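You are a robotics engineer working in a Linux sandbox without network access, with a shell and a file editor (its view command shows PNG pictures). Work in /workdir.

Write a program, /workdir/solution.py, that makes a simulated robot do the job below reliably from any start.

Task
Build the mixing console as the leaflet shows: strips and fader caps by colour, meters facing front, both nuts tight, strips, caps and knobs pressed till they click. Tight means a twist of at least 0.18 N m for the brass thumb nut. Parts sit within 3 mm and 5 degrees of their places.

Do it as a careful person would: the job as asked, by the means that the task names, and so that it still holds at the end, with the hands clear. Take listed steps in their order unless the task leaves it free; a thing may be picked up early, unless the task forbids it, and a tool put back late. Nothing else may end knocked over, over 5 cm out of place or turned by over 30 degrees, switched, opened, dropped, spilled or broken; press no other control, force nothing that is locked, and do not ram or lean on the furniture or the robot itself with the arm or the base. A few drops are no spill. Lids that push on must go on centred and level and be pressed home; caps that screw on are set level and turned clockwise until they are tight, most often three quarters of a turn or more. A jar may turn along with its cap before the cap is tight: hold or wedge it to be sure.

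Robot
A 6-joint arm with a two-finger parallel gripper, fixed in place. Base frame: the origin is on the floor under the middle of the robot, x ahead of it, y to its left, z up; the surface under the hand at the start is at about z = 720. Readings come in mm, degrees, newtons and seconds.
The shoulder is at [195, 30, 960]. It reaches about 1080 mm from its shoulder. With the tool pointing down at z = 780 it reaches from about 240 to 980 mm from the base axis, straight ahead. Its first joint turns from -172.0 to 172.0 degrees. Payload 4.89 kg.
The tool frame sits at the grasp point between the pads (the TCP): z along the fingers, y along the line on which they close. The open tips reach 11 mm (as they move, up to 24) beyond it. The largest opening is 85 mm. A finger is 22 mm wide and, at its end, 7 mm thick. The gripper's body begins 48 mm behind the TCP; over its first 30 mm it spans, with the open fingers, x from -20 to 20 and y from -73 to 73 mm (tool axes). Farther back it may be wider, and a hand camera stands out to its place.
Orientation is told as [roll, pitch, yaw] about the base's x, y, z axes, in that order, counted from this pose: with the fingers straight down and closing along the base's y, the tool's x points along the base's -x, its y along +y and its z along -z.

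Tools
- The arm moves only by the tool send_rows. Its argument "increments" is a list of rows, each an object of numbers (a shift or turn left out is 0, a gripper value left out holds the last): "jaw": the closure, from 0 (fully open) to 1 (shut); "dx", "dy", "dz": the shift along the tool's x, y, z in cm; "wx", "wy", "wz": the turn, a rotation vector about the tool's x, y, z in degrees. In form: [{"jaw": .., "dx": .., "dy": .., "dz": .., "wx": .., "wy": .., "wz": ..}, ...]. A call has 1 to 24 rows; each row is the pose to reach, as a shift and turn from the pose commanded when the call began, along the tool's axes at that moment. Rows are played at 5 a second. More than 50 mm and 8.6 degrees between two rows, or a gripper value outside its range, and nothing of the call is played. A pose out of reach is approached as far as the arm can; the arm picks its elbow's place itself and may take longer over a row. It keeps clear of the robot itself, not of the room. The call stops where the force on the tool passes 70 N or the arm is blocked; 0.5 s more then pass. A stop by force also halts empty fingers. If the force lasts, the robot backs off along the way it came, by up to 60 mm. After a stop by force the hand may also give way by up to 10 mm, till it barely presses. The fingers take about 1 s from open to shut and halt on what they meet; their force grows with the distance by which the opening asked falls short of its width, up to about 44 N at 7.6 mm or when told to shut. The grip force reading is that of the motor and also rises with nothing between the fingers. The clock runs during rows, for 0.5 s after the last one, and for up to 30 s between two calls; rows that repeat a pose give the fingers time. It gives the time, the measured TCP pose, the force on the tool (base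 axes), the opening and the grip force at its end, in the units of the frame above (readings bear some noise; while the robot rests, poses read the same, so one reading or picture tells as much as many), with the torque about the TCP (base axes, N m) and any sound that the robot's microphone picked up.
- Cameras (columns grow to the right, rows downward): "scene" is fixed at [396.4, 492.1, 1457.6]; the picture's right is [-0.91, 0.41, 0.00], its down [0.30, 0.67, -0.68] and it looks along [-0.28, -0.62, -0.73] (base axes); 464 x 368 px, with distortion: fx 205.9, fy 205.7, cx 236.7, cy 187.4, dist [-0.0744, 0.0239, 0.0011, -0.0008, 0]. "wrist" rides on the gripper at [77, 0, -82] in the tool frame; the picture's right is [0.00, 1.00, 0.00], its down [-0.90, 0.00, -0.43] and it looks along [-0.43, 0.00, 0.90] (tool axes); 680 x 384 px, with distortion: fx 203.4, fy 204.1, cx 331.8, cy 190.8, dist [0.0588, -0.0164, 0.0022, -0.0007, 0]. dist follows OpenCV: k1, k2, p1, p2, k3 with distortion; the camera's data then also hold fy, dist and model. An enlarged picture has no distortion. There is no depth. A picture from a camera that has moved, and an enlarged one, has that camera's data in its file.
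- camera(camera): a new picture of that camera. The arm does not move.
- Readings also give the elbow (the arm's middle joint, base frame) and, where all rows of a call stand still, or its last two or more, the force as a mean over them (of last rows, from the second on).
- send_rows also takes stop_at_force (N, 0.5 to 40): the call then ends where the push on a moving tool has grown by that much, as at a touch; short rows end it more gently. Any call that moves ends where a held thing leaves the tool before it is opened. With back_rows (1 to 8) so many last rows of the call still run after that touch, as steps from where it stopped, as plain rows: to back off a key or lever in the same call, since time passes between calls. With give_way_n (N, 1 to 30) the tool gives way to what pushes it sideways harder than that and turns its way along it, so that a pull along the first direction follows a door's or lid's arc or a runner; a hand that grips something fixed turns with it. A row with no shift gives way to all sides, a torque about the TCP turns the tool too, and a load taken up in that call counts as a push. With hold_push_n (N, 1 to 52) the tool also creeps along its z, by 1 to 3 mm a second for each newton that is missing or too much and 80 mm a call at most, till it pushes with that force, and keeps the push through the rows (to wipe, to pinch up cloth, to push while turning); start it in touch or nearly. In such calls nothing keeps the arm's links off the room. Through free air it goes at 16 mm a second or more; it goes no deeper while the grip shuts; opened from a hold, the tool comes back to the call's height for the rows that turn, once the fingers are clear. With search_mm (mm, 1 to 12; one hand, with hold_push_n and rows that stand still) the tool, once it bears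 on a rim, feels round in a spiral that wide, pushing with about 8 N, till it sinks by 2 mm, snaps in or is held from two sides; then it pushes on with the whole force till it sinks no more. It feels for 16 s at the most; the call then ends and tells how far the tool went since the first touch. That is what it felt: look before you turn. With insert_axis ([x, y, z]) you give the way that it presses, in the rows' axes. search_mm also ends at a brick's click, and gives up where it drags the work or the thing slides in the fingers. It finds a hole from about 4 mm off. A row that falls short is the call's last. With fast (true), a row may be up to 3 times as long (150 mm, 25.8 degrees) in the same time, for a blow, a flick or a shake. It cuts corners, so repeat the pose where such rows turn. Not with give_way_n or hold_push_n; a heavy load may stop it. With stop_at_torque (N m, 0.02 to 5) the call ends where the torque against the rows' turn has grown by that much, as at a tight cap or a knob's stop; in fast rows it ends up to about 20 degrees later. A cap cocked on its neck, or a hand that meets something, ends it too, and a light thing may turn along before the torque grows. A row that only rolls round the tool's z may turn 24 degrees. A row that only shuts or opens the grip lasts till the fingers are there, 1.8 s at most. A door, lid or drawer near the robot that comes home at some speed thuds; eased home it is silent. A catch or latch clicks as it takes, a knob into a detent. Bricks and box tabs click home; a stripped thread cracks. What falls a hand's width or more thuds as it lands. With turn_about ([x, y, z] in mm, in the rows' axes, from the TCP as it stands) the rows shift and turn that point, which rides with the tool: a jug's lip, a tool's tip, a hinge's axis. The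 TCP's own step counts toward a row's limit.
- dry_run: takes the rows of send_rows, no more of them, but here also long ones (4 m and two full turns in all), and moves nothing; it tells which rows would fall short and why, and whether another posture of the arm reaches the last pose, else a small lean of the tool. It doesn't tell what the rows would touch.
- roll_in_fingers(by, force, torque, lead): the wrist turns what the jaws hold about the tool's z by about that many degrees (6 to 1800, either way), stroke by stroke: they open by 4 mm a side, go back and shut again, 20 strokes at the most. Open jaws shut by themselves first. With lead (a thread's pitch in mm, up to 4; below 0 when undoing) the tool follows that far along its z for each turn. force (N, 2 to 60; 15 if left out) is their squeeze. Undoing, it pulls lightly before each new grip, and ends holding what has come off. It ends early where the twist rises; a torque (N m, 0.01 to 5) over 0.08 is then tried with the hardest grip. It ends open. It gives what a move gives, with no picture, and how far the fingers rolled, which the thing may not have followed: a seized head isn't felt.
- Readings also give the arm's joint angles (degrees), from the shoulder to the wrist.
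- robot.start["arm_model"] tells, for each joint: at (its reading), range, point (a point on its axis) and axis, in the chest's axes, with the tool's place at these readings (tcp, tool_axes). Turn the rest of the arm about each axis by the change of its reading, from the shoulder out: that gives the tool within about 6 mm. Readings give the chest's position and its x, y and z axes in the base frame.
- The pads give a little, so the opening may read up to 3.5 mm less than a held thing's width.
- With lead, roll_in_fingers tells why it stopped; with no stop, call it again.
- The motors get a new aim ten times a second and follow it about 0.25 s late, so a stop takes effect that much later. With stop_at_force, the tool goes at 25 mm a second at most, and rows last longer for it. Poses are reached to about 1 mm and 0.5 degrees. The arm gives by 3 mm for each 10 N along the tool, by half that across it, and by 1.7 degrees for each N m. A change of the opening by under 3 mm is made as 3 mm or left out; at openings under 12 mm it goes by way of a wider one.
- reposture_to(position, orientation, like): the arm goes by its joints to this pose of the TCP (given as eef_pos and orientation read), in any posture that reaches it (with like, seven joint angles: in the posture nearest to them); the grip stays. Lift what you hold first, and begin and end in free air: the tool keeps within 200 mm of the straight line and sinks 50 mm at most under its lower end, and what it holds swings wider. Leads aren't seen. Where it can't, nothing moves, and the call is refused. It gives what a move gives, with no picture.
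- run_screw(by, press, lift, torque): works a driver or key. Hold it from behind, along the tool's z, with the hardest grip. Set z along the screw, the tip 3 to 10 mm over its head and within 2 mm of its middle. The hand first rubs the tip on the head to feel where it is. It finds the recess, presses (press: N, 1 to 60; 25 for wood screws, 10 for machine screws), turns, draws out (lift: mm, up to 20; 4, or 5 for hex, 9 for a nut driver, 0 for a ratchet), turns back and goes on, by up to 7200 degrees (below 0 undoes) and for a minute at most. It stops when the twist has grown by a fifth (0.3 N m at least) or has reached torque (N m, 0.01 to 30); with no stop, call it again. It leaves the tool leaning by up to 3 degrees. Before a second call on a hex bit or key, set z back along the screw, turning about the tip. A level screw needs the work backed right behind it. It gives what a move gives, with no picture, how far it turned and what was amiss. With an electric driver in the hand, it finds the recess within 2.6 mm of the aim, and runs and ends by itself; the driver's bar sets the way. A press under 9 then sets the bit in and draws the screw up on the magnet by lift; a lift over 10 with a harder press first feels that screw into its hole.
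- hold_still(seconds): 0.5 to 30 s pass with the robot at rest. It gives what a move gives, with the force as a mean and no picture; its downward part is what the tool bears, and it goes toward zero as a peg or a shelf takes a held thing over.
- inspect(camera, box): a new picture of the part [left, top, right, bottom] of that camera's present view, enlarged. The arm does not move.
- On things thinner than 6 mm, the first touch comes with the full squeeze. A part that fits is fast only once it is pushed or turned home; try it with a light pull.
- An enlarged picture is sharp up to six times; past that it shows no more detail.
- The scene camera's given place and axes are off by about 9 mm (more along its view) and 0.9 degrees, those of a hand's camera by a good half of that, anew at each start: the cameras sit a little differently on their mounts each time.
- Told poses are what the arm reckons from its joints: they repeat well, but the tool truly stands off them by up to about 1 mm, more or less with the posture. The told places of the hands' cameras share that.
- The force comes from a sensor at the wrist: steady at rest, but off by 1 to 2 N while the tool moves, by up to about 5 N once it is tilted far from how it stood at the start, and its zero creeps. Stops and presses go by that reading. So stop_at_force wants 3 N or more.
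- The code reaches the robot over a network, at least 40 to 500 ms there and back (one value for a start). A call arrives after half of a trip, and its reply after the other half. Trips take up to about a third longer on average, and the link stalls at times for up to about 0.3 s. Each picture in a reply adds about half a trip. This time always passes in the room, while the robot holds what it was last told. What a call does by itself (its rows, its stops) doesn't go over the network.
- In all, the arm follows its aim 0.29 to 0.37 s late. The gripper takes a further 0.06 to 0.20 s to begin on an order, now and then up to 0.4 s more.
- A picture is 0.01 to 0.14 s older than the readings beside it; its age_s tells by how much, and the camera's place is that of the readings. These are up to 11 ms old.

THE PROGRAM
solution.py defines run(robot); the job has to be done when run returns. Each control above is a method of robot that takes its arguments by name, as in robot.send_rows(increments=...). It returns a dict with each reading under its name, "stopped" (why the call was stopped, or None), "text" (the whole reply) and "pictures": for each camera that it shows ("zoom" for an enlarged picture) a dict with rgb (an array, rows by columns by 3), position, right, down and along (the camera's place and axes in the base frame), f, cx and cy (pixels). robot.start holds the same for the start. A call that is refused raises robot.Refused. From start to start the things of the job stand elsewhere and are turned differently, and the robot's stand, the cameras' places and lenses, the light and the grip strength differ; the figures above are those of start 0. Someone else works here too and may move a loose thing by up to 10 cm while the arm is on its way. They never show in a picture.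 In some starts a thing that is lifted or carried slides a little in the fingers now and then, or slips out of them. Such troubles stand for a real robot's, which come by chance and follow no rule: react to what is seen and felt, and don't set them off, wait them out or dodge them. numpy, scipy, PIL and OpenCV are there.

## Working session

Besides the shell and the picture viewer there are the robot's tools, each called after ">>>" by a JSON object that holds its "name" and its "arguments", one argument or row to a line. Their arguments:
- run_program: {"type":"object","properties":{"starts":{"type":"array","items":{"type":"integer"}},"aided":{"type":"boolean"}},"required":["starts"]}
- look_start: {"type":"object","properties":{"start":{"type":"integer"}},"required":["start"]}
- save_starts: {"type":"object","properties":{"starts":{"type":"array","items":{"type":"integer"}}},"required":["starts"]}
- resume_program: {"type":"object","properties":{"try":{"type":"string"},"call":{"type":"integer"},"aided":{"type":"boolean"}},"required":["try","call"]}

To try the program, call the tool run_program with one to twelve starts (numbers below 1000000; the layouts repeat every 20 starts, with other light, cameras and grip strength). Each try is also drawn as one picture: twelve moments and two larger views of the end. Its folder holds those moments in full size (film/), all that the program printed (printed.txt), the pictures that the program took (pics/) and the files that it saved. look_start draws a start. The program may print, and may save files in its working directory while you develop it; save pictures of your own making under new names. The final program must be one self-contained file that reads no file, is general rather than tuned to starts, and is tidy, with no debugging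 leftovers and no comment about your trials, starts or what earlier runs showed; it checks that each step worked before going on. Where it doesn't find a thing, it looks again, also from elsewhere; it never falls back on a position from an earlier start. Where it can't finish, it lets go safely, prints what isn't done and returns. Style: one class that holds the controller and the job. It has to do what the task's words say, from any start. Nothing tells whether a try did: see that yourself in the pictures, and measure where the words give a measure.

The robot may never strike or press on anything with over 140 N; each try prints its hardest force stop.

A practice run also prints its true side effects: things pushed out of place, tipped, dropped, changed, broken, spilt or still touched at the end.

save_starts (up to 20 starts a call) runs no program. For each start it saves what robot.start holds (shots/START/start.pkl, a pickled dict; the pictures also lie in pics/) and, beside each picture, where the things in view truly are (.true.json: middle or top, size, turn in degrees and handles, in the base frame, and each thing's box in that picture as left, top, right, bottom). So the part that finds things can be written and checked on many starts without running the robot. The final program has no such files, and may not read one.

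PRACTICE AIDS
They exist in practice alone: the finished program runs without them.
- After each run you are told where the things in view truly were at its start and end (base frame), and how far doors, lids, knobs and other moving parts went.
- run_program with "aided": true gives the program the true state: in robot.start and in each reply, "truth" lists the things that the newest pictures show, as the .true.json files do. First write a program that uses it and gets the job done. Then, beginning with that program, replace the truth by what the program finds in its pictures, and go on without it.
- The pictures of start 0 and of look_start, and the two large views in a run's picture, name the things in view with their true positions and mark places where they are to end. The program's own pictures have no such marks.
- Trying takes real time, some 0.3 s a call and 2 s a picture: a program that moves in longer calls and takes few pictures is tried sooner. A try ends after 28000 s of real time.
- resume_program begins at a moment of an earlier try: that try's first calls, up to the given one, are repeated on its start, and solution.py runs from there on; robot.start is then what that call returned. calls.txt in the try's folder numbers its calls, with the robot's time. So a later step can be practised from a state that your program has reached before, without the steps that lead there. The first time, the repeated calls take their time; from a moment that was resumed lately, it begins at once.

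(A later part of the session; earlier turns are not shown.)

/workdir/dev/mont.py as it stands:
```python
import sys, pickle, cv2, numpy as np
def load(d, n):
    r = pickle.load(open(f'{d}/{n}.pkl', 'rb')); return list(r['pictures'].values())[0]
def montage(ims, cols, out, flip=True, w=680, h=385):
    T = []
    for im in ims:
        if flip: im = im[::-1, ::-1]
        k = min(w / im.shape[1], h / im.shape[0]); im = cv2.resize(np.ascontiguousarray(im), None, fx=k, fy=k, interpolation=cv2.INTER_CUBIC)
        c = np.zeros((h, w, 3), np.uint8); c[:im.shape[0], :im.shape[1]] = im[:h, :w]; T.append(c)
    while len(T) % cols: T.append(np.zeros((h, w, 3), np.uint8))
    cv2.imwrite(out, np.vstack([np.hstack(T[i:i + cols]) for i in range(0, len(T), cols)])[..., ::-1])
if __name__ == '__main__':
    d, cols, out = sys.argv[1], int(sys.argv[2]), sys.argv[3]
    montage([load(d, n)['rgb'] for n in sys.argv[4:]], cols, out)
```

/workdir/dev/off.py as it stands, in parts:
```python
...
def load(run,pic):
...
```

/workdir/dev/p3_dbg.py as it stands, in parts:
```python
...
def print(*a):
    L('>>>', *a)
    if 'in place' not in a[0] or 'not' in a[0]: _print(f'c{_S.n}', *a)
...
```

```bash
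cd /workdir && sed -n 420,600p dev/p2_job.py; cat dev/p3_dbg.py; cat dev/off.py; cat dev/mk.sh; cat dev/ed.py
```

```text
        if not self.move(part.pose @ plan.grip.pose, pace=3, touch=5):
            raise RuntimeError('the fingers met something')
        self.jaws(0)
        if abs(self.gap - plan.grip.width) > 2.5:
            self.jaws(plan.opening)
            raise RuntimeError('the fingers did not close on it')
        seen, pose = inv(self.tool) @ part.pose, inv(plan.grip.pose)
        pose[[0, 2], 3] = seen[[0, 2], 3]
        self.held = Record(part=part, grip=plan.grip, pose=pose, spin=plan.spin)

    def goal(self, height=0.0):
        """The pose of the hand at which the held part is at this height over its seat."""
        held = self.held
        return self.seat_of(held.part) @ shift(z=height) @ turn(z=held.spin) @ inv(held.pose)

    def height(self):
        """How far the held part is over its seat."""
        return (inv(self.seat_of(self.held.part)) @ self.tool @ self.held.pose)[2, 3]

    def line_up(self):
        """Holds the part over its place and measures the two against each other."""
        part = self.held.part
        for _ in range(3):
            self.travel(self.goal(part.kind.entry + 14))
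            before = self.goal()
            corners = corners_of(part.shape, self.tool @ self.held.pose)
            views = [self.snap(np.vstack([corners, self.seat_of(part)[:3, 3]]), 35)]
            if part.sort == 'bridge':
                hole = min(put(self.frame, STUDS), key=lambda stud: np.linalg.norm(stud - views[0].pose[:3, 3]))
                views.append(self.snap([hole, hole + (part.kind.entry + 14) * Z], 35))
            self.see_held(views)
            if not self.see_place(views, part):
                self.find_frame()
            elif np.all(np.array(apart(before, self.goal())) < (3, 2.5)):
                return
        raise RuntimeError('it cannot be lined up with its place')

    def enter(self):
        """Lowers the held part into or onto its place, feeling round for it if it stands on a rim."""
        entry = self.held.part.kind.entry
        self.move(self.goal(entry + 3), pace=6)
        self.move(self.goal(-1), pace=1.5, touch=4)
        if self.height() > entry - 3:
            self.press(10, search_mm=3)
        if self.height() > entry - 3:
            raise RuntimeError('it does not go into its place')

    def push_home(self):
        part = self.held.part
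        for force in (part.kind.push, part.kind.push + 10):
            self.press(force, 6)
            home = self.height() < 1.5 and (part.sort == 'bridge' or 'snap' in self.heard)
            if home or part.sort == 'bridge':
                break
        self.press(2)
        if not home:
            raise RuntimeError('it does not go home')

    def screw_on(self):
        self.press(self.held.part.kind.push)
        if self.height() > THREAD + 1.5:
            raise RuntimeError('it does not reach the thread')
        self.held = None
        for _ in range(6):
            reply = self.note(self.robot.roll_in_fingers(by=1800, force=15, torque=0.25, lead=1.0))
            self.aim = self.tool
            if 'rose to the torque' in reply['text']:
                return
        raise RuntimeError('it does not get tight')

    def let_go(self):
        width, self.held = self.held.grip.width, None
        self.jaws(width + 4)

    def sits(self, part, view):
        """Whether a view shows a part in its place; if so, its pose on the frame is noted."""
        place = self.seat_of(part) @ turn(z=wrap(heading(part.pose) - heading(self.seat_of(part))) * (part.kind.period < 360))
        freedom = (1, 1, 0, 0, 0, 1.5 * (part.kind.period > 0))
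        pose, quality = fit([view], part.shape, place, freedom, self.screens(part))
        if quality < 0.5 or np.any(np.array(apart(pose, place)) > (2.2, 3.5)):
            return False
        part.pose, part.seated = pose, inv(self.frame) @ pose
        return True

    def review(self, parts):
        """Looks at the console from above, and from other sides if need be. Parts not seen in place count as lost."""
        unseen = list(parts)
        for yaw, tilt in ((0, 10), (60, -5), (-60, 0)):
            view = self.look_at(put(self.frame, (0, 0, 45)), (100, 140), 220, heading(self.frame) + yaw, tilt)
            if not self.see_frame([view], shift(*self.frame[:3, 3])):
                self.find_frame()
                continue
            unseen = [part for part in unseen if not self.sits(part, view)]
            if not unseen:
                return
        for part in unseen:
            self.lose(part)

    def assemble(self, part):
        self.pick(part)
        self.line_up()
        self.heard = ''
        self.enter()
        seated = inv(self.frame) @ self.seat_of(part) @ turn(z=self.held.spin)
        if part.sort == 'nut':
            self.screw_on()
        else:
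            self.push_home()
            self.let_go()
        part.seated, part.pose = seated, self.frame @ seated
        self.rise(30)
        if part.sort == 'bridge' or not self.sits(part, self.snap(corners_of(part.shape, part.pose), 25)):
            self.review([part])
        if part.seated is None:
            raise RuntimeError('it is not seen in its place')
        part.done = True

    def recover(self, part):
        """Gets the hand clear and empty after a setback."""
        self.rise(35)
        if self.held:
            hand = part.pose @ inv(self.held.pose)
            self.travel(shift(z=8) @ hand)
            self.move(shift(z=-6) @ hand, pace=1.5, touch=4)
            self.let_go()
            self.rise(35)

    def build(self):
        for attempt in range(3):
            try:
                self.find_frame()
                self.steps = steps_of(self.calibrate_camera())
                break
            except RuntimeError as setback:
                print(f'frame: {setback}')
        self.parts = [part for parts in self.steps for part in parts]
        self.find(self.parts)
        for parts in self.steps:
            for part in parts:
                for attempt in range(self.TRIES):
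                    try:
                        self.assemble(part)
                        print(f'{part.name}: in place')
                        break
                    except RuntimeError as setback:
                        print(f'{part.name}: {setback}')
                        self.recover(part)
                else:
                    return
            self.review([part for part in self.parts if part.done])
        self.rise(100)


def run(robot):
    ConsoleBuilder(robot).build()


# ======== development only ========
import pickle as _pk, time as _tm, traceback as _tb
np.set_printoptions(precision=2, suppress=True, linewidth=200)
_B = ConsoleBuilder
_log = open('log.txt', 'w')
_S = Record(n=0, b=None, truth=[], clock=0, t0=_tm.time())
_print = print
def L(*a):
    _print(f'[{_S.clock:6.1f} c{_S.n}]', *a, file=_log, flush=True)
def print(*a):
    L('>>>', *a)
    if 'in place' not in a[0] or 'not' in a[0]: _print(f'c{_S.n}', *a)
def _s(T): return None if T is None else np.r_[T[:3, 3], six_of(turn(z=-heading(T)) @ T)[3:5], heading(T)].round(2).tolist()
_STD = ('clock', 'eef_pos', 'orientation', 'contact_force', 'wrist_torque', 'finger_gap', 'gripper_force', 'joint angles', 'elbow', 'joints allow', 'chest', 'mean force')
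class _Robot:
    def __init__(s, r): s._r = r; s.start = r.start; s.Refused = r.Refused; s.pics = 0
    def __getattr__(s, k):
        f = getattr(s._r, k)
        def g(**kw):
            r = f(**kw); _S.n += 1
            if r.get('truth'): _S.truth = r['truth']
            if 'eef_pos' in r:
                _S.clock = r['clock']; ex = ' | '.join(l for l in r['text'].split('\n') if l and not l.startswith(_STD))
                L('  ', k, {a: b for a, b in kw.items() if a != 'increments'} or '', r['eef_pos'], r['orientation'], 'F', r['contact_force'], 'g', r['finger_gap'], ex[:230])
            else:
                s.pics += 1; L('  ', k, 'pic', s.pics, kw.get('box'))
            return r
        return g
_fit = fit
def fit(views, shape, pose, freedom, *a, **k):
    p, q = _fit(views, shape, pose, freedom, *a, **k); _S.q = q; _S.qs = getattr(_S, 'qs', [])[-30:] + [round(q, 2)]
    return p, q
def _wrap(name, after):
    f = getattr(_B, name)
    def g(s, *a, **k):
        _S.qs = []; pre = Record(held=s.held and s.held.pose.copy(), frame=s.frame, poses={p.name: p.pose for p in s.parts})
        r = None
        try:
            r = f(s, *a, **k); return r
        finally:
            try: after(s, pre, r, *a)
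            except Exception as e: L('dbg', name, repr(e))
    setattr(_B, name, g)
def _changes(tag):
    def f(s, pre, r, *a):
        for p in s.parts:
            o = pre.poses[p.name]
            if p.pose is not o and (o is None or p.pose is None or len(a) > 1 and a[1] is p or apart(o, p.pose)[0] > 1): L(tag, p.name, _s(o), '->', _s(p.pose))
        L(tag, 'q', _S.qs)
    return f
_wrap('check_loose', _changes('check')); _wrap('seek_lost', _changes('seek'))
_wrap('find_frame', lambda s, pre, r: L('frame', _s(s.frame), _S.qs))
_wrap('calibrate_camera', lambda s, pre, r: L('calib', six_of(s.mount_error), _s(s.frame), r, s.white, _S.qs))
_wrap('see_held', lambda s, pre, r, v: L('HELD', s.held.part.name, six_of(s.held.pose @ inv(pre.held))[3:], (s.held.pose - pre.held)[:3, 3], _S.qs))
_wrap('see_place', lambda s, pre, r, v, p: L('PLACE', p.name, 'frame', _s(s.frame), 'seat', _s(s.seat_of(p)), 'nominal', _s(s.frame @ (p.host.seat if p.host else np.eye(4)) @ p.seat), _S.qs))
_wrap('plan', lambda s, pre, r, p: L('plan', p.name, r and (r.grip.width, _s(p.pose @ r.grip.pose @ DOWN), r.opening, r.spin, round(r.cost, 1))))
_wrap('press', lambda s, pre, r, *a: s.held and L('pressed', a, 'height', round(s.height(), 2), 'off', six_of(inv(s.goal()) @ s.tool)))
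_wrap('enter', lambda s, pre, r: s.held and L('ENTER', s.held.part.name, 'height', round(s.height(), 2), 'off', six_of(inv(s.goal()) @ s.tool)))
def _conf(s, pre, r, p, v): L('SITS', r, p.name, _s(inv(s.seat_of(p)) @ _S.p), _S.qs)
_fit2 = fit
def fit(*a, **k):
    r = _fit2(*a, **k); _S.p = r[0]; return r
_wrap('sits', _conf)
_wrap('see_frame', lambda s, pre, r, *a: L('see_frame', _s(s.frame), _S.qs))
_mv = _B.move
def _mv2(s, goal, *a, **k):
    r = _mv(s, goal, *a, **k)
    if s.held: L('      landed', r, (s.tool - goal)[:3, 3], six_of(inv(goal) @ s.tool)[3:])
    return r
_B.move = _mv2
_snap = _B.snap
def _snap2(s, *a, **k):
    v = _snap(s, *a, **k)
    _pk.dump(dict(pic=s.robot.pics, rgb=v.rgb.astype(np.uint8), told=v.told, pose=v.pose, f=v.f, centre=v.centre, tool=s.tool, gap=s.gap, frame=s.frame, floor=s.floor, white=s.white,
                  parts={p.name: (p.pose, p.seated) for p in s.parts}, held=s.held and (s.held.part.name, s.held.pose)), open(f'v{s.robot.pics:03d}.pkl', 'wb'))
    return v
_B.snap = _snap2
_run = run
def run(robot):
    try: _run(_Robot(robot))
    except BaseException: L(_tb.format_exc()); _print(_tb.format_exc()[-900:])
    _print('clock', _S.clock, 'calls', _S.n, 'cpu', round(_tm.process_time()), 'real', round(_tm.time() - _S.t0))
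import sys, pickle, glob, types
src=open('/workdir/dev/p1_geo.py').read()+open('/workdir/dev/p2_job.py').read()
exec(compile(src,'sol','exec'),globals())
sys.path.insert(0,'/workdir/dev')
from mont import montage
np.set_printoptions(precision=2,suppress=True,linewidth=200)
_start=pickle.load(open('/workdir/shots/0/start.pkl','rb'))
def S6(T): return None if T is None else np.r_[T[:3,3], six_of(turn(z=-heading(T))@T)[3:5], heading(T)].round(2).tolist()
def load(run,pic):
    d=pickle.load(open(glob.glob(f'/workdir/runs/{run}*/v{pic:03d}.pkl')[0],'rb'))
    b=ConsoleBuilder(types.SimpleNamespace(start=_start))
    b.tool=b.aim=d['tool']; b.gap=d['gap']; b.frame=d['frame']; b.floor=d['floor']; b.white=d['white']; b.mount_error=inv(d['told'])@d['pose']
    if d['parts']:
        b.steps=steps_of(['red','yellow','green','blue','white']); b.parts=[p for s in b.steps for p in s]
        for p in b.parts: p.pose,p.seated=d['parts'][p.name]
    b.P={p.name:p for p in b.parts}
    if d['held']:
        p=b.P[d['held'][0]]; g=min(p.kind.grips,key=lambda g:sum(apart(inv(g.pose),d['held'][1])))
        b.held=Record(part=p,pose=d['held'][1],grip=g,spin=0,slid=False)
    rgb=d['rgb'].astype(np.float32)
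    v=Record(rgb=rgb,tone=np.sqrt(rgb+8),told=d['told'],pose=d['pose'],blurred={},f=d['f'],dist=None,centre=d['centre'],size=np.array(rgb.shape[1::-1]))
    return b,v
def draw(view,items=(),k=2):
    im=cv2.resize((255*(view.rgb/255)**.7).astype(np.uint8),None,fx=k,fy=k,interpolation=cv2.INTER_CUBIC)
    for shape,pose,screens in items:
        e=showing(view,shape,pose,screens)
        if len(e):
            f=match(view,e,pose,.8); px=project(view,put(pose,e[:,:3]))[0]
            for p,m,s,g in zip(px,f.miss,f.sure,f.grain):
                cv2.circle(im,tuple(int(round(((a+.5)*k-.5)*16)) for a in p),26,(0,255,255) if s>.3 and abs(m)<max(.4,.7*g) else (255,0,255) if s>.3 else (255,128,0),-1,cv2.LINE_AA,4)
    return im
def sheet(ims,cols=2,out='/tmp/a.png',k=1.1):
    montage([cv2.resize(i,None,fx=k/2,fy=k/2,interpolation=cv2.INTER_AREA) for i in ims],cols,out,w=int(680*k),h=int(385*k))
def everything(b,v):
    it=[(p.shape,p.pose,b.screens(p)) for p in b.standing()]
    if b.frame is not None: it.append((b.frame_shape,b.frame,b.hand_solids()+[s for p in b.standing() for s in solids_at(p.pose,p.shape)]))
    if b.held: it.append((b.held.part.shape,b.tool@b.held.pose,b.screens(b.held.part)))
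    return it
if __name__=='__main__':
    raw=sys.argv[1]=='raw'; a=sys.argv[1+raw:]; ims=[]
    for n in a[1:]:
        b,v=load(a[0],int(n)); ims.append(draw(v,() if raw else everything(b,v)))
    sheet(ims,2 if len(ims)<7 else 3,k=1.1 if len(ims)<7 else .8)
#!/bin/bash
cd /workdir; if [ "$1" = final ]; then cat dev/p1_geo.py dev/p2_job.py > solution.py; else cat dev/p1_geo.py dev/p2_job.py dev/p3_dbg.py > solution.py; fi
python3 -m py_compile solution.py && wc -l solution.py
def sub(path, *pairs):
    s=open(path).read()
    for a,b in zip(pairs[::2],pairs[1::2]):
        assert s.count(a)==1,(s.count(a),a)
        s=s.replace(a,b)
    open(path,'w').write(s)
def method(name,new,path='/workdir/dev/p2_job.py'):
    """replace the method/function `name` by new text"""
    import re
    s=open(path).read()
    m=re.search(r'^( *)def '+name+r'\(.*?(?=\n\n+ {0,4}(?:def |# -----|class |@)|\Z)',s,re.S|re.M)
    ind=len(m.group(1)); start=m.start()
    e=re.search(r'\n\n+ {0,%d}(?:def |# -----|class |@)'%ind,s[start:])
    end=start+e.start() if e else len(s)
    open(path,'w').write(s[:start]+new.strip('\n')+s[end:]+('' if e else '\n'))
P1,P2,P3='/workdir/dev/p1_geo.py','/workdir/dev/p2_job.py','/workdir/dev/p3_dbg.py'
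```

```bash
cd /workdir && ls runs/ && grep -v '    send_rows \|    inspect' runs/016_start24/log.txt | cut -c1-230 | head -80; cat runs/016_start24/printed.txt | head; ls runs/016_start24
```

```text
002_start1
003_start0
004_start0
005_start0
006_start0
007_start0
008_start0
009_start0
010_start0
011_start0
012_start21
012_start22
012_start23
012_start24
012_start25
012_start26
013_start21
013_start22
013_start23
013_start24
014_start0
015_start0
016_start21
016_start22
016_start23
016_start24
016_start25
016_start26
[   3.4 c2] frame [523.17, -269.63, 753.22, 0.0, 0.0, 0.37] [0.71, 0.54, 0.56, 0.72]
[  24.4 c15] calib [-3.51  2.67  4.37 -0.68  0.4   0.27] [530.07, -270.42, 747.72, 0.0, 0.0, 0.24] ['red', 'yellow', 'green', 'blue', 'white'] [228.14 227.06 208.2 ] [0.88, 0.89, 0.88, 0.86, 0.87, 0.42]
[  29.1 c17] check q []
[  29.1 c17] seek yellow strip None -> [542.94, -85.65, 747.72, 0.0, 0.0, 0.09]
[  29.1 c17] seek green strip None -> [530.08, 114.22, 747.72, 0.0, 0.0, 0.2]
[  29.1 c17] seek blue strip None -> [542.22, -35.79, 747.72, 0.0, 0.0, 0.08]
[  29.1 c17] seek q [0.41, 0.0, 0.0, 0.24, 0.42, 0.47, 0.0, 0.38, 0.36, 0.32, 0.37, 0.4, 0.73, 0.56, 0.0, 0.0, 0.69, 0.33, 0.23, 0.0, 0.0, 0.0, 0.12, 0.17, 0.13, 0.14, 0.28, 0.0, 0.14, 0.24, 0.0]
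[  36.5 c19] check q []
[  36.5 c19] seek meter bridge None -> [647.69, -558.16, 747.72, 0.0, 0.0, 0.24]
[  36.5 c19] seek red fader cap None -> [465.18, -555.89, 747.72, 0.0, 0.0, 168.18]
[  36.5 c19] seek yellow fader cap None -> [464.88, -455.92, 747.72, 0.0, 0.0, 173.85]
[  36.5 c19] seek green fader cap None -> [465.62, -655.86, 747.72, 0.0, 0.0, 0.22]
[  36.5 c19] seek blue fader cap None -> [464.95, -505.77, 747.72, 0.0, 0.0, 4.98]
[  36.5 c19] seek white fader cap None -> [465.53, -605.74, 747.72, 0.0, 0.0, 12.14]
[  36.5 c19] seek knob of the red strip None -> [525.36, -560.61, 747.72, 0.0, 0.0, 102.0]
[  36.5 c19] seek knob of the yellow strip None -> [525.14, -510.89, 747.72, 0.0, 0.0, 54.0]
[  36.5 c19] seek knob of the green strip None -> [525.5, -610.34, 747.72, 0.0, 0.0, 156.0]
[  36.5 c19] seek knob of the blue strip None -> [524.96, -461.08, 747.72, 0.0, 0.0, 12.0]
[  36.5 c19] seek q [0.23, 0.21, 0.25, 0.25, 0.27, 0.89, 0.81, 0.8, 0.75, 0.37, 0.71, 0.36, 0.46, 0.44, 0.39, 0.49, 0.32, 0.47, 0.0, 0.83, 0.72, 0.75, 0.72, 0.32, 0.34, 0.34, 0.32, 0.28, 0.0, 0.3, 0.3]
[  42.5 c21] check yellow fader cap [464.88, -455.92, 747.72, 0.0, 0.0, 173.85] -> [466.4, -455.34, 747.72, 0.0, 0.0, 174.51]
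[  42.5 c21] check knob of the yellow strip [525.14, -510.89, 747.72, 0.0, 0.0, 54.0] -> [526.43, -509.76, 747.72, 0.0, 0.0, 45.0]
[  42.5 c21] check knob of the blue strip [524.96, -461.08, 747.72, 0.0, 0.0, 12.0] -> [526.24, -459.81, 747.72, 0.0, 0.0, -9.0]
[  42.5 c21] check q [0.65, 0.51, 0.79, 0.55, 0.77]
[  42.5 c21] seek q [0.43, 0.5, 0.43, 0.43, 0.48, 0.43, 0.5, 0.43, 0.42, 0.41, 0.44, 0.37, 0.38, 0.38, 0.37, 0.27, 0.29, 0.23, 0.26, 0.4, 0.46, 0.24, 0.3, 0.63, 0.43, 0.0, 0.19, 0.0, 0.26, 0.2, 0.0]
[  48.1 c23] check q [0.72, 0.63]
[  48.1 c23] seek red strip None -> [531.54, 14.45, 747.72, 0.0, 0.0, 0.06]
[  48.1 c23] seek q [0.62, 0.63, 0.75, 0.53, 0.62, 0.48, 0.43, 0.56, 0.52, 0.49, 0.46, 0.62, 0.73, 0.39, 0.38, 0.43, 0.48, 0.55, 0.51, 0.51, 0.59, 0.56, 0.52, 0.25, 0.32, 0.4, 0.35, 0.0, 0.41, 0.0, 0.38]
[  57.0 c26] check q [0.67, 0.47, 0.57, 0.6, 0.73, 0.61, 0.73]
[  57.0 c26] seek left nut None -> [581.76, -565.29, 747.72, 0.0, 0.0, 0.0]
[  57.0 c26] seek q [0.07, 0.13, 0.13, 0.12, 0.13, 0.12, 0.13, 0.14, 0.12, 0.12, 0.12, 0.12, 0.12, 0.13, 0.1, 0.11, 0.48, 0.29, 0.11, 0.15, 0.71, 0.4, 0.28, 0.35, 0.28, 0.28, 0.4, 0.16]
[  63.6 c28] check red strip [531.54, 14.45, 747.72, 0.0, 0.0, 0.06] -> [530.26, 14.86, 747.72, 0.0, 0.0, 0.41]
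[  63.6 c28] check yellow strip [542.1, -85.2, 747.72, 0.0, 0.0, 0.39] -> [543.26, -85.41, 747.72, 0.0, 0.0, 0.04]
[  63.6 c28] check green strip [530.84, 114.29, 747.72, 0.0, 0.0, 0.01] -> [529.83, 115.26, 747.72, 0.0, 0.0, 0.32]
[  63.6 c28] check q [0.61, 0.54, 0.71, 0.61, 0.69, 0.58, 0.7, 0.61]
[  63.6 c28] seek q [0.54, 0.54, 0.62, 0.7, 0.58, 0.69, 0.57, 0.41, 0.38, 0.57, 0.69, 0.37, 0.4, 0.6, 0.7, 0.5, 0.46, 0.39, 0.36, 0.73, 0.61, 0.48, 0.44, 0.0, 0.3, 0.34, 0.37, 0.46, 0.0, 0.34, 0.0]
[  70.2 c30] check yellow fader cap [466.4, -455.34, 747.72, 0.0, 0.0, 174.51] -> [464.84, -455.05, 747.72, 0.0, 0.0, 173.92]
[  70.2 c30] check knob of the yellow strip [526.43, -509.76, 747.72, 0.0, 0.0, 45.0] -> [524.8, -510.04, 747.72, 0.0, 0.0, 48.0]
[  70.2 c30] check knob of the blue strip [526.24, -459.81, 747.72, 0.0, 0.0, -9.0] -> [524.51, -460.25, 747.72, 0.0, 0.0, 9.0]
[  70.2 c30] check q [0.61, 0.81, 0.61, 0.78, 0.79, 0.69, 0.71, 0.66, 0.64]
[  70.2 c30] seek q [0.21, 0.13, 0.14, 0.3, 0.3, 0.17, 0.1, 0.26, 0.2, 0.29, 0.31, 0.2, 0.19, 0.3, 0.3, 0.25, 0.27, 0.29, 0.32, 0.31, 0.29, 0.3, 0.29, 0.48, 0.11, 0.25, 0.19, 0.24, 0.34, 0.13, 0.13]
[  75.0 c32] check yellow strip [543.26, -85.41, 747.72, 0.0, 0.0, 0.04] -> [541.22, -84.42, 747.72, 0.0, 0.0, 0.23]
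[  75.0 c32] check blue strip [542.86, -35.27, 747.72, 0.0, 0.0, 0.03] -> [541.02, -34.25, 747.72, 0.0, 0.0, 0.41]
[  75.0 c32] check yellow fader cap [464.84, -455.05, 747.72, 0.0, 0.0, 173.92] -> [466.01, -455.08, 747.72, 0.0, 0.0, 173.63]
[  75.0 c32] check knob of the yellow strip [524.8, -510.04, 747.72, 0.0, 0.0, 48.0] -> [525.98, -509.68, 747.72, 0.0, 0.0, 42.0]
[  75.0 c32] check knob of the blue strip [524.51, -460.25, 747.72, 0.0, 0.0, 9.0] -> [526.01, -459.97, 747.72, 0.0, 0.0, -3.0]
[  75.0 c32] check q [0.68, 0.53, 0.68, 0.54, 0.78, 0.67, 0.7, 0.69]
[  75.0 c32] seek q [0.58, 0.58, 0.68, 0.44, 0.51, 0.51, 0.44, 0.59, 0.51, 0.51, 0.6, 0.53, 0.47, 0.37, 0.31, 0.31, 0.37, 0.51, 0.59, 0.46, 0.52, 0.43, 0.36, 0.25, 0.19, 0.38, 0.0, 0.0, 0.0, 0.11, 0.34]
[  80.7 c34] check red strip [530.26, 14.86, 747.72, 0.0, 0.0, 0.41] -> [531.26, 15.07, 747.72, 0.0, 0.0, 0.01]
[  80.7 c34] check blue strip [541.02, -34.25, 747.72, 0.0, 0.0, 0.41] -> [543.43, -34.81, 747.72, 0.0, 0.0, -0.04]
[  80.7 c34] check q [0.72, 0.57, 0.74, 0.6, 0.74, 0.64]
[  80.7 c34] seek q [0.72, 0.63, 0.52, 0.6, 0.74, 0.51, 0.63, 0.56, 0.51, 0.55, 0.47, 0.75, 0.64, 0.65, 0.76, 0.51, 0.46, 0.49, 0.56, 0.6, 0.52, 0.5, 0.43, 0.0, 0.41, 0.34, 0.0, 0.0, 0.31, 0.0, 0.23]
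[  89.6 c37] check blue fader cap [465.85, -504.9, 747.72, 0.0, 0.0, 6.36] -> [464.37, -504.79, 747.72, 0.0, 0.0, 5.79]
[  89.6 c37] check knob of the red strip [524.96, -559.93, 747.72, 0.0, 0.0, 93.0] -> None
[  89.6 c37] check knob of the yellow strip [525.98, -509.68, 747.72, 0.0, 0.0, 42.0] -> None
[  89.6 c37] check knob of the green strip [525.39, -609.91, 747.72, 0.0, 0.0, 153.0] -> [524.33, -609.96, 747.72, 0.0, 0.0, 138.0]
[  89.6 c37] check q [0.55, 0.69, 0.58, 0.71, 0.47, 0.29, 0.54]
[  89.6 c37] seek q [0.51, 0.45, 0.26, 0.18, 0.32, 0.18, 0.33, 0.16, 0.41, 0.52, 0.32, 0.46, 0.14, 0.39, 0.15, 0.28, 0.27, 0.37, 0.15, 0.18]
[  96.1 c39] check q []
[  96.1 c39] seek q [0.15, 0.44, 0.5, 0.39, 0.44, 0.18, 0.22, 0.55, 0.49, 0.48, 0.43, 0.33, 0.44, 0.39, 0.54, 0.0, 0.0, 0.36, 0.28, 0.42, 0.0, 0.0, 0.0, 0.13, 0.23, 0.0, 0.0, 0.0, 0.0, 0.0, 0.0]
[ 102.1 c41] check knob of the green strip [524.33, -609.96, 747.72, 0.0, 0.0, 138.0] -> [525.71, -610.8, 747.72, 0.0, 0.0, 156.0]
[ 102.1 c41] check knob of the blue strip [526.01, -459.97, 747.72, 0.0, 0.0, -3.0] -> [525.21, -461.32, 747.72, 0.0, 0.0, 6.0]
[ 102.1 c41] check q [0.73, 0.52, 0.65, 0.7, 0.75]
[ 102.1 c41] seek right nut None -> [582.2, -495.79, 747.72, 0.0, 0.0, 0.0]
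[ 102.1 c41] seek knob of the red strip None -> [525.37, -511.12, 747.72, 0.0, 0.0, 57.0]
[ 102.1 c41] seek knob of the yellow strip None -> [525.52, -560.95, 747.72, 0.0, 0.0, 105.0]
[ 102.1 c41] seek q [0.64, 0.45, 0.19, 0.09, 0.54, 0.45, 0.19, 0.17, 0.2, 0.17, 0.64, 0.8, 0.35, 0.54, 0.17, 0.34, 0.28, 0.22, 0.69, 0.72, 0.75, 0.74, 0.4, 0.34, 0.12, 0.26, 0.3, 0.11, 0.21, 0.27]
[ 106.6 c43] check right nut [582.2, -495.79, 747.72, 0.0, 0.0, 0.0] -> [583.27, -494.93, 747.72, 0.0, 0.0, 0.0]
[ 106.6 c43] check knob of the blue strip [525.21, -461.32, 747.72, 0.0, 0.0, 6.0] -> [526.32, -460.03, 747.72, 0.0, 0.0, -6.0]
[ 106.6 c43] check q [0.64, 0.78]
[ 106.6 c43] seek q [0.33, 0.37, 0.41, 0.46, 0.45, 0.49, 0.7, 0.61, 0.32, 0.29, 0.46, 0.41, 0.27, 0.34, 0.26, 0.27, 0.25, 0.24, 0.34, 0.27, 0.52, 0.53, 0.61, 0.7, 0.2, 0.21, 0.22, 0.28]
[ 111.9 c45] check q []
[ 111.9 c45] seek q [0.22, 0.18, 0.17, 0.15, 0.18, 0.23, 0.23, 0.34, 0.21, 0.28, 0.28, 0.33, 0.16, 0.2, 0.21, 0.19, 0.27, 0.32, 0.17, 0.14, 0.32, 0.38, 0.15, 0.17, 0.15, 0.17, 0.39, 0.46]
[ 120.1 c48] check q [0.74, 0.7, 0.81]
[ 120.1 c48] seek q [0.16, 0.15, 0.18, 0.16, 0.18, 0.16, 0.18, 0.16, 0.15, 0.15, 0.18, 0.17, 0.17, 0.16, 0.17, 0.17, 0.13, 0.15, 0.15, 0.11, 0.14, 0.17, 0.17, 0.1, 0.17, 0.12, 0.24, 0.0]
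[ 120.1 c48] Traceback (most recent call last):
  File "solution.py", line 1184, in run
    try: _run(_Robot(robot))
         ~~~~^^^^^^^^^^^^^^^
  File "solution.py", line 1102, in run
    ConsoleBuilder(robot).build()
Traceback (most recent call last):
  File "solution.py", line 1184, in run
    try: _run(_Robot(robot))
         ~~~~^^^^^^^^^^^^^^^
  File "solution.py", line 1102, in run
    ConsoleBuilder(robot).build()
    ~~~~~~~~~~~~~~~~~~~~~~~~~~~^^
  File "solution.py", line 1084, in build
    self.find(self.parts)
    ~~~~~~~~~^^^^^^^^^^^^
calls.txt
film
film.png
log.txt
pics
printed.txt
solution.py
v001.pkl
v002.pkl
v003.pkl
v004.pkl
v005.pkl
v006.pkl
v007.pkl
v008.pkl
v009.pkl
v010.pkl
v011.pkl
v012.pkl
v013.pkl
v014.pkl
v015.pkl
v016.pkl
v017.pkl
v018.pkl
v019.pkl
v020.pkl
v021.pkl
v022.pkl
```

```bash
cd /workdir && python3 dev/off.py 016_start24 7 8 9 10 11 12 && cp /tmp/a.png /tmp/b.png && python3 dev/off.py raw 016_start24 2 3 4 5 8 9 && grep -v '    send_rows \|    inspect' runs/016_start25/log.txt | cut -c1-200 | head -30
```

```text
[   2.0 c2] frame [530.93, -266.41, 750.82, 0.0, 0.0, 0.26] [0.82, 0.64, 0.66, 0.82]
[  23.2 c15] calib [ 1.83 -2.41  3.32 -0.08 -1.17  0.82] [529.97, -270.06, 749.03, 0.0, 0.0, -1.01] ['red', 'yellow', 'green', 'blue', 'white'] [246.58 226.23 206.09] [0.91, 0.93, 0.92, 0.89, 0.92, 0.
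[  27.9 c17] check q []
[  27.9 c17] seek red strip None -> [529.82, 15.24, 749.03, 0.0, 0.0, -1.06]
[  27.9 c17] seek yellow strip None -> [540.32, -85.15, 749.03, 0.0, 0.0, -1.03]
[  27.9 c17] seek green strip None -> [531.69, 115.13, 749.03, 0.0, 0.0, -1.09]
[  27.9 c17] seek blue strip None -> [540.95, -35.06, 749.03, 0.0, 0.0, -1.12]
[  27.9 c17] seek q [0.0, 0.0, 0.41, 0.0, 0.0, 0.38, 0.55, 0.35, 0.55, 0.41, 0.41, 0.28, 0.0, 0.0, 0.0, 0.0, 0.38, 0.48, 0.3, 0.4, 0.38, 0.2, 0.18, 0.17, 0.14, 0.0, 0.0, 0.0, 0.0, 0.0, 0.0]
[  35.1 c19] check q []
[  35.1 c19] seek meter bridge None -> [647.54, -560.25, 749.03, 0.0, 0.0, -0.9]
[  35.1 c19] seek left nut None -> [583.11, -496.07, 749.03, 0.0, 0.0, 0.0]
[  35.1 c19] seek red fader cap None -> [465.05, -553.93, 749.03, 0.0, 0.0, 166.92]
[  35.1 c19] seek yellow fader cap None -> [467.0, -454.12, 749.03, 0.0, 0.0, 173.08]
[  35.1 c19] seek green fader cap None -> [463.34, -654.24, 749.03, 0.0, 0.0, -1.24]
[  35.1 c19] seek blue fader cap None -> [465.98, -503.67, 749.03, 0.0, 0.0, 4.25]
[  35.1 c19] seek white fader cap None -> [464.33, -603.87, 749.03, 0.0, 0.0, 10.91]
[  35.1 c19] seek knob of the red strip None -> [525.21, -559.79, 749.03, 0.0, 0.0, 99.0]
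[  35.1 c19] seek knob of the yellow strip None -> [526.12, -510.02, 749.03, 0.0, 0.0, 54.0]
[  35.1 c19] seek knob of the green strip None -> [524.34, -609.66, 749.03, 0.0, 0.0, 153.0]
[  35.1 c19] seek knob of the blue strip None -> [526.96, -460.37, 749.03, 0.0, 0.0, 9.0]
[  35.1 c19] seek q [0.25, 0.33, 0.35, 0.26, 0.39, 0.87, 0.78, 0.92, 0.82, 0.8, 0.39, 0.52, 0.45, 0.46, 0.0, 0.35, 0.43, 0.38, 0.35, 0.93, 0.79, 0.82, 0.74, 0.26, 0.37, 0.38, 0.34, 0.0, 0.34, 0.27, 0.
[  41.5 c21] check yellow strip [540.32, -85.15, 749.03, 0.0, 0.0, -1.03] -> None
[  41.5 c21] check left nut [583.11, -496.07, 749.03, 0.0, 0.0, 0.0] -> None
[  41.5 c21] check yellow fader cap [467.0, -454.12, 749.03, 0.0, 0.0, 173.08] -> None
[  41.5 c21] check blue fader cap [465.98, -503.67, 749.03, 0.0, 0.0, 4.25] -> None
[  41.5 c21] check knob of the yellow strip [526.12, -510.02, 749.03, 0.0, 0.0, 54.0] -> None
[  41.5 c21] check knob of the blue strip [526.96, -460.37, 749.03, 0.0, 0.0, 9.0] -> None
[  41.5 c21] check q [0.4, 0.31, 0.14, 0.26, 0.16, 0.09, 0.1]
[  41.5 c21] seek yellow strip None -> [545.09, -85.34, 749.03, 0.0, 0.0, -0.95]
[  41.5 c21] seek left nut None -> [578.14, -496.21, 749.03, 0.0, 0.0, 0.0]
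```

View /tmp/a.png

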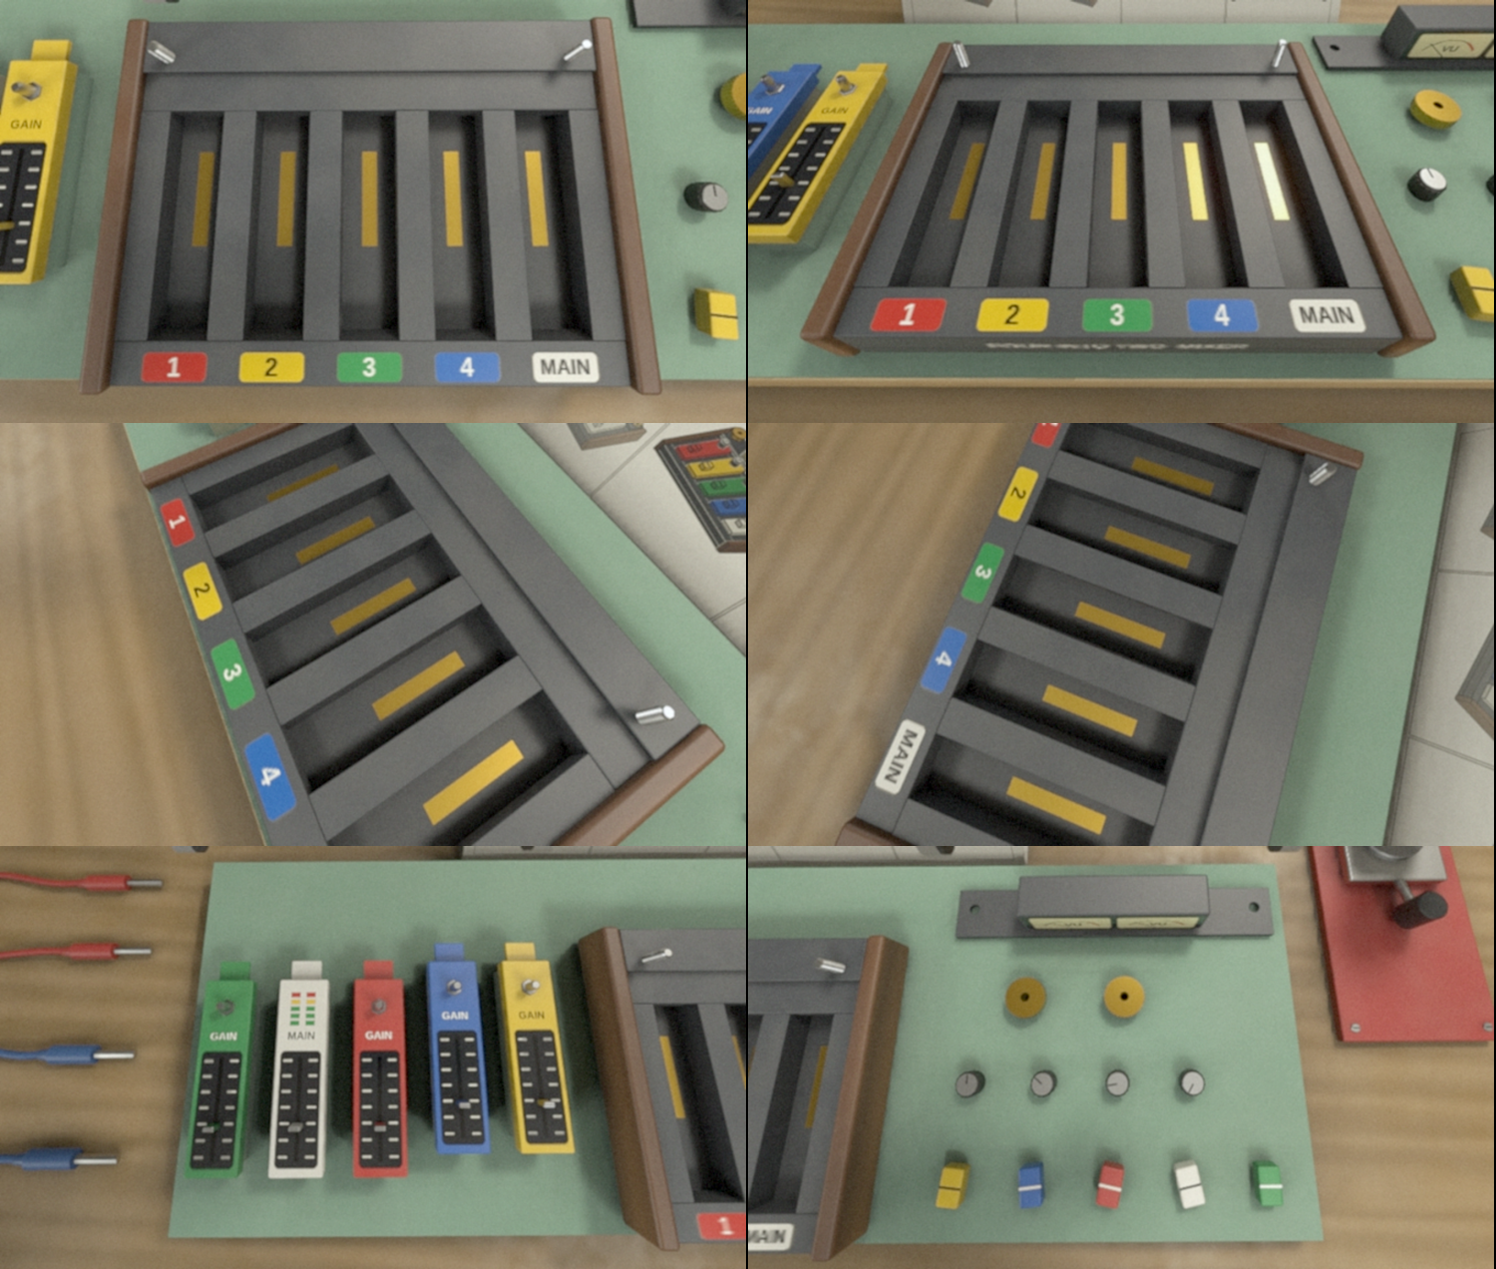

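View /tmp/b.png

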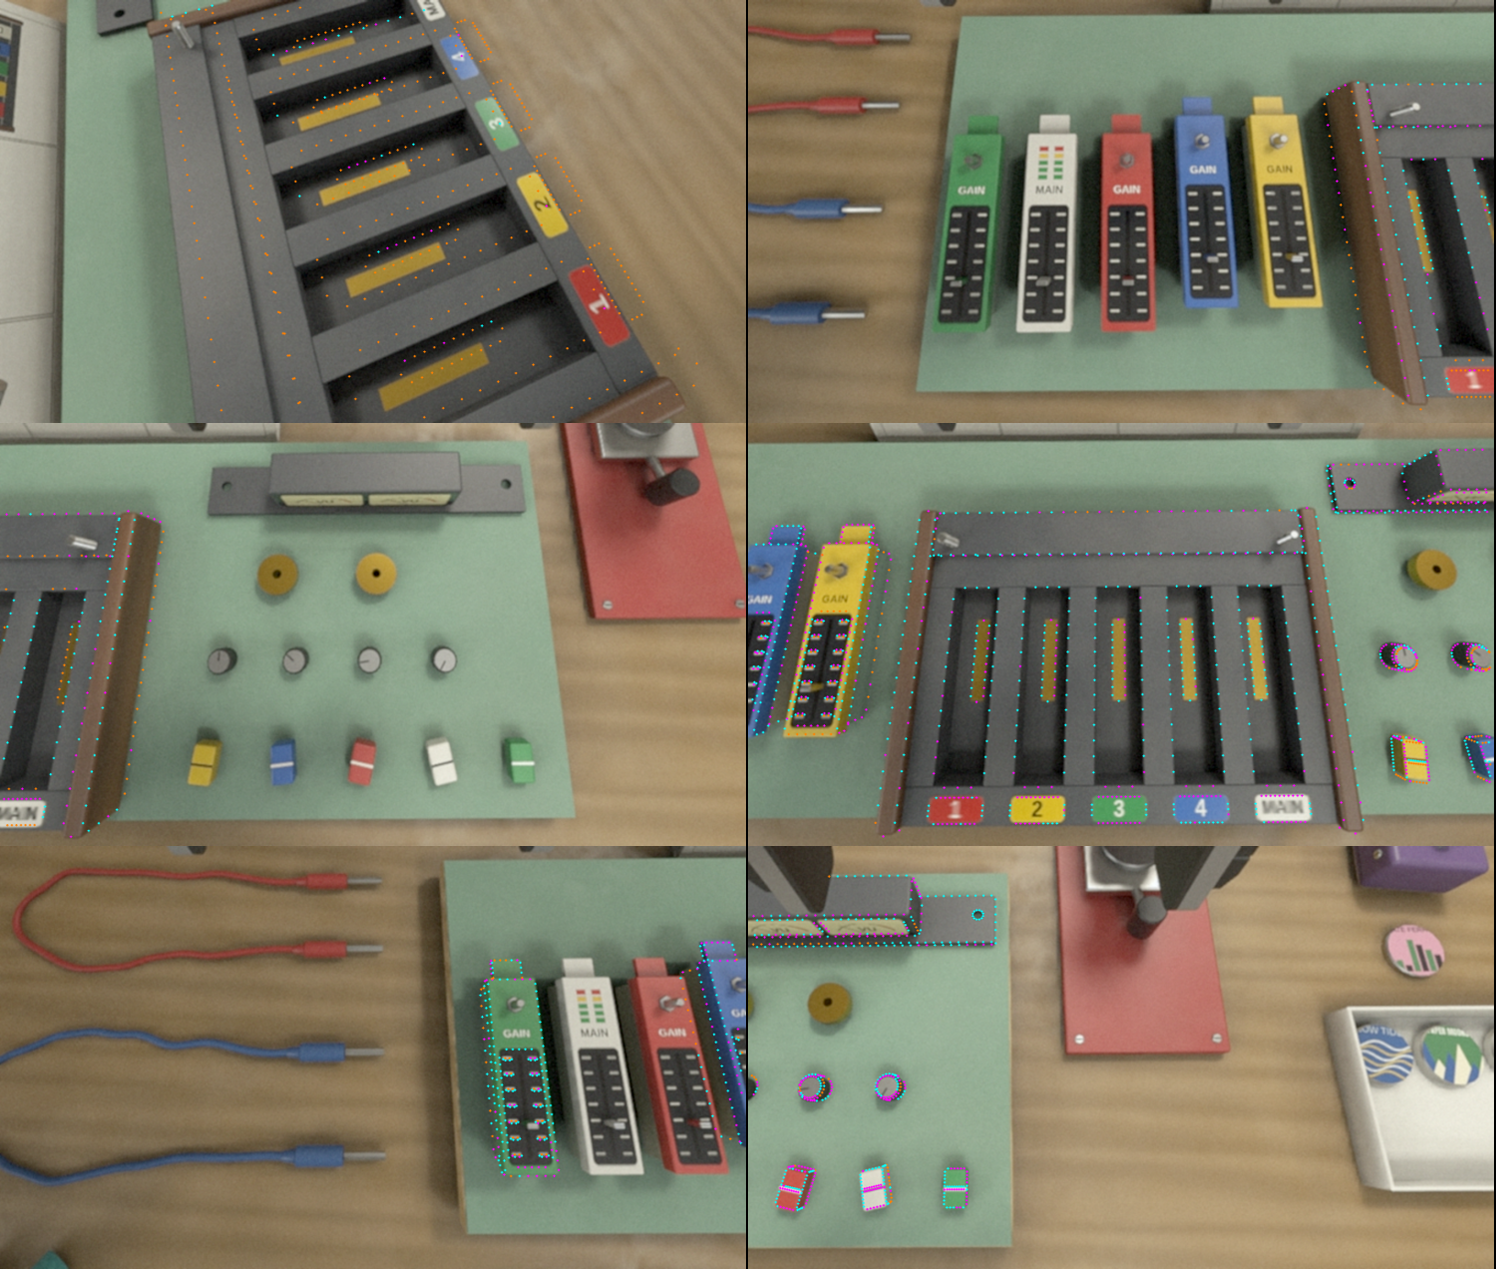

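```bash
cd /workdir && grep -h calib runs/01[456]*/log.txt | cut -c1-250; python3 - <<'E'
import json
for s in range(20):
    t=json.load(open(f'shots/{s}/pics/000_scene.true.json')) if False else None
import glob
print(glob.glob('shots/4/*')+glob.glob('shots/4/pics/*'))
E
```

```text
[  25.4 c15] calib [ 0.92 -1.13  5.67  0.26 -0.12 -0.22] [629.91, -170.0, 748.31, 0.0, 0.0, 0.15] ['red', 'yellow', 'green', 'blue', 'white'] [241.29 236.56 224.34] [0.94, 0.94, 0.95, 0.94, 0.95, 0.93]
[  30.1 c15] calib [-3.15  2.62  7.36  0.41  0.23  0.5 ] [580.44, -270.1, 748.71, 0.0, 0.0, 0.17] ['red', 'yellow', 'green', 'blue', 'white'] [246.66 246.15 241.57] [0.95, 0.63, 0.95, 0.97, 0.96, 0.96]
[  23.0 c15] calib [ 1.8  -0.55  2.1   0.05  0.29  0.17] [580.5, -120.01, 748.68, 0.0, 0.0, -0.34] ['red', 'yellow', 'green', 'blue', 'white'] [244.47 240.6  231.61] [0.94, 0.94, 0.94, 0.94, 0.95, 0.93]
[  24.2 c15] calib [ 0.04 -1.95  4.13  0.18 -0.5  -0.41] [479.77, -219.86, 748.29, 0.0, 0.0, 0.36] ['red', 'yellow', 'green', 'blue', 'white'] [254.44 254.28 254.66] [0.95, 0.93, 0.94, 0.95, 0.96, 0.93]
[  24.4 c15] calib [-3.51  2.67  4.37 -0.68  0.4   0.27] [530.07, -270.42, 747.72, 0.0, 0.0, 0.24] ['red', 'yellow', 'green', 'blue', 'white'] [228.14 227.06 208.2 ] [0.88, 0.89, 0.88, 0.86, 0.87, 0.42]
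[  23.2 c15] calib [ 1.83 -2.41  3.32 -0.08 -1.17  0.82] [529.97, -270.06, 749.03, 0.0, 0.0, -1.01] ['red', 'yellow', 'green', 'blue', 'white'] [246.58 226.23 206.09] [0.91, 0.93, 0.92, 0.89, 0.92, 0.91]
[  23.7 c15] calib [-1.93 -4.89 -0.79 -0.55  0.34 -0.29] [579.53, -218.94, 748.09, 0.0, 0.0, 0.83] ['red', 'yellow', 'green', 'blue', 'white'] [235.08 230.35 226.75] [0.94, 0.95, 0.92, 0.93, 0.95, 0.92]
['shots/4/start.pkl', 'shots/4/pics', 'shots/4/pics/000_wrist.true.json', 'shots/4/pics/000_scene.png', 'shots/4/pics/000_wrist.json', 'shots/4/pics/000_scene.json', 'shots/4/pics/000_scene.true.json', 'shots/4/pics/000_wrist.png']
```

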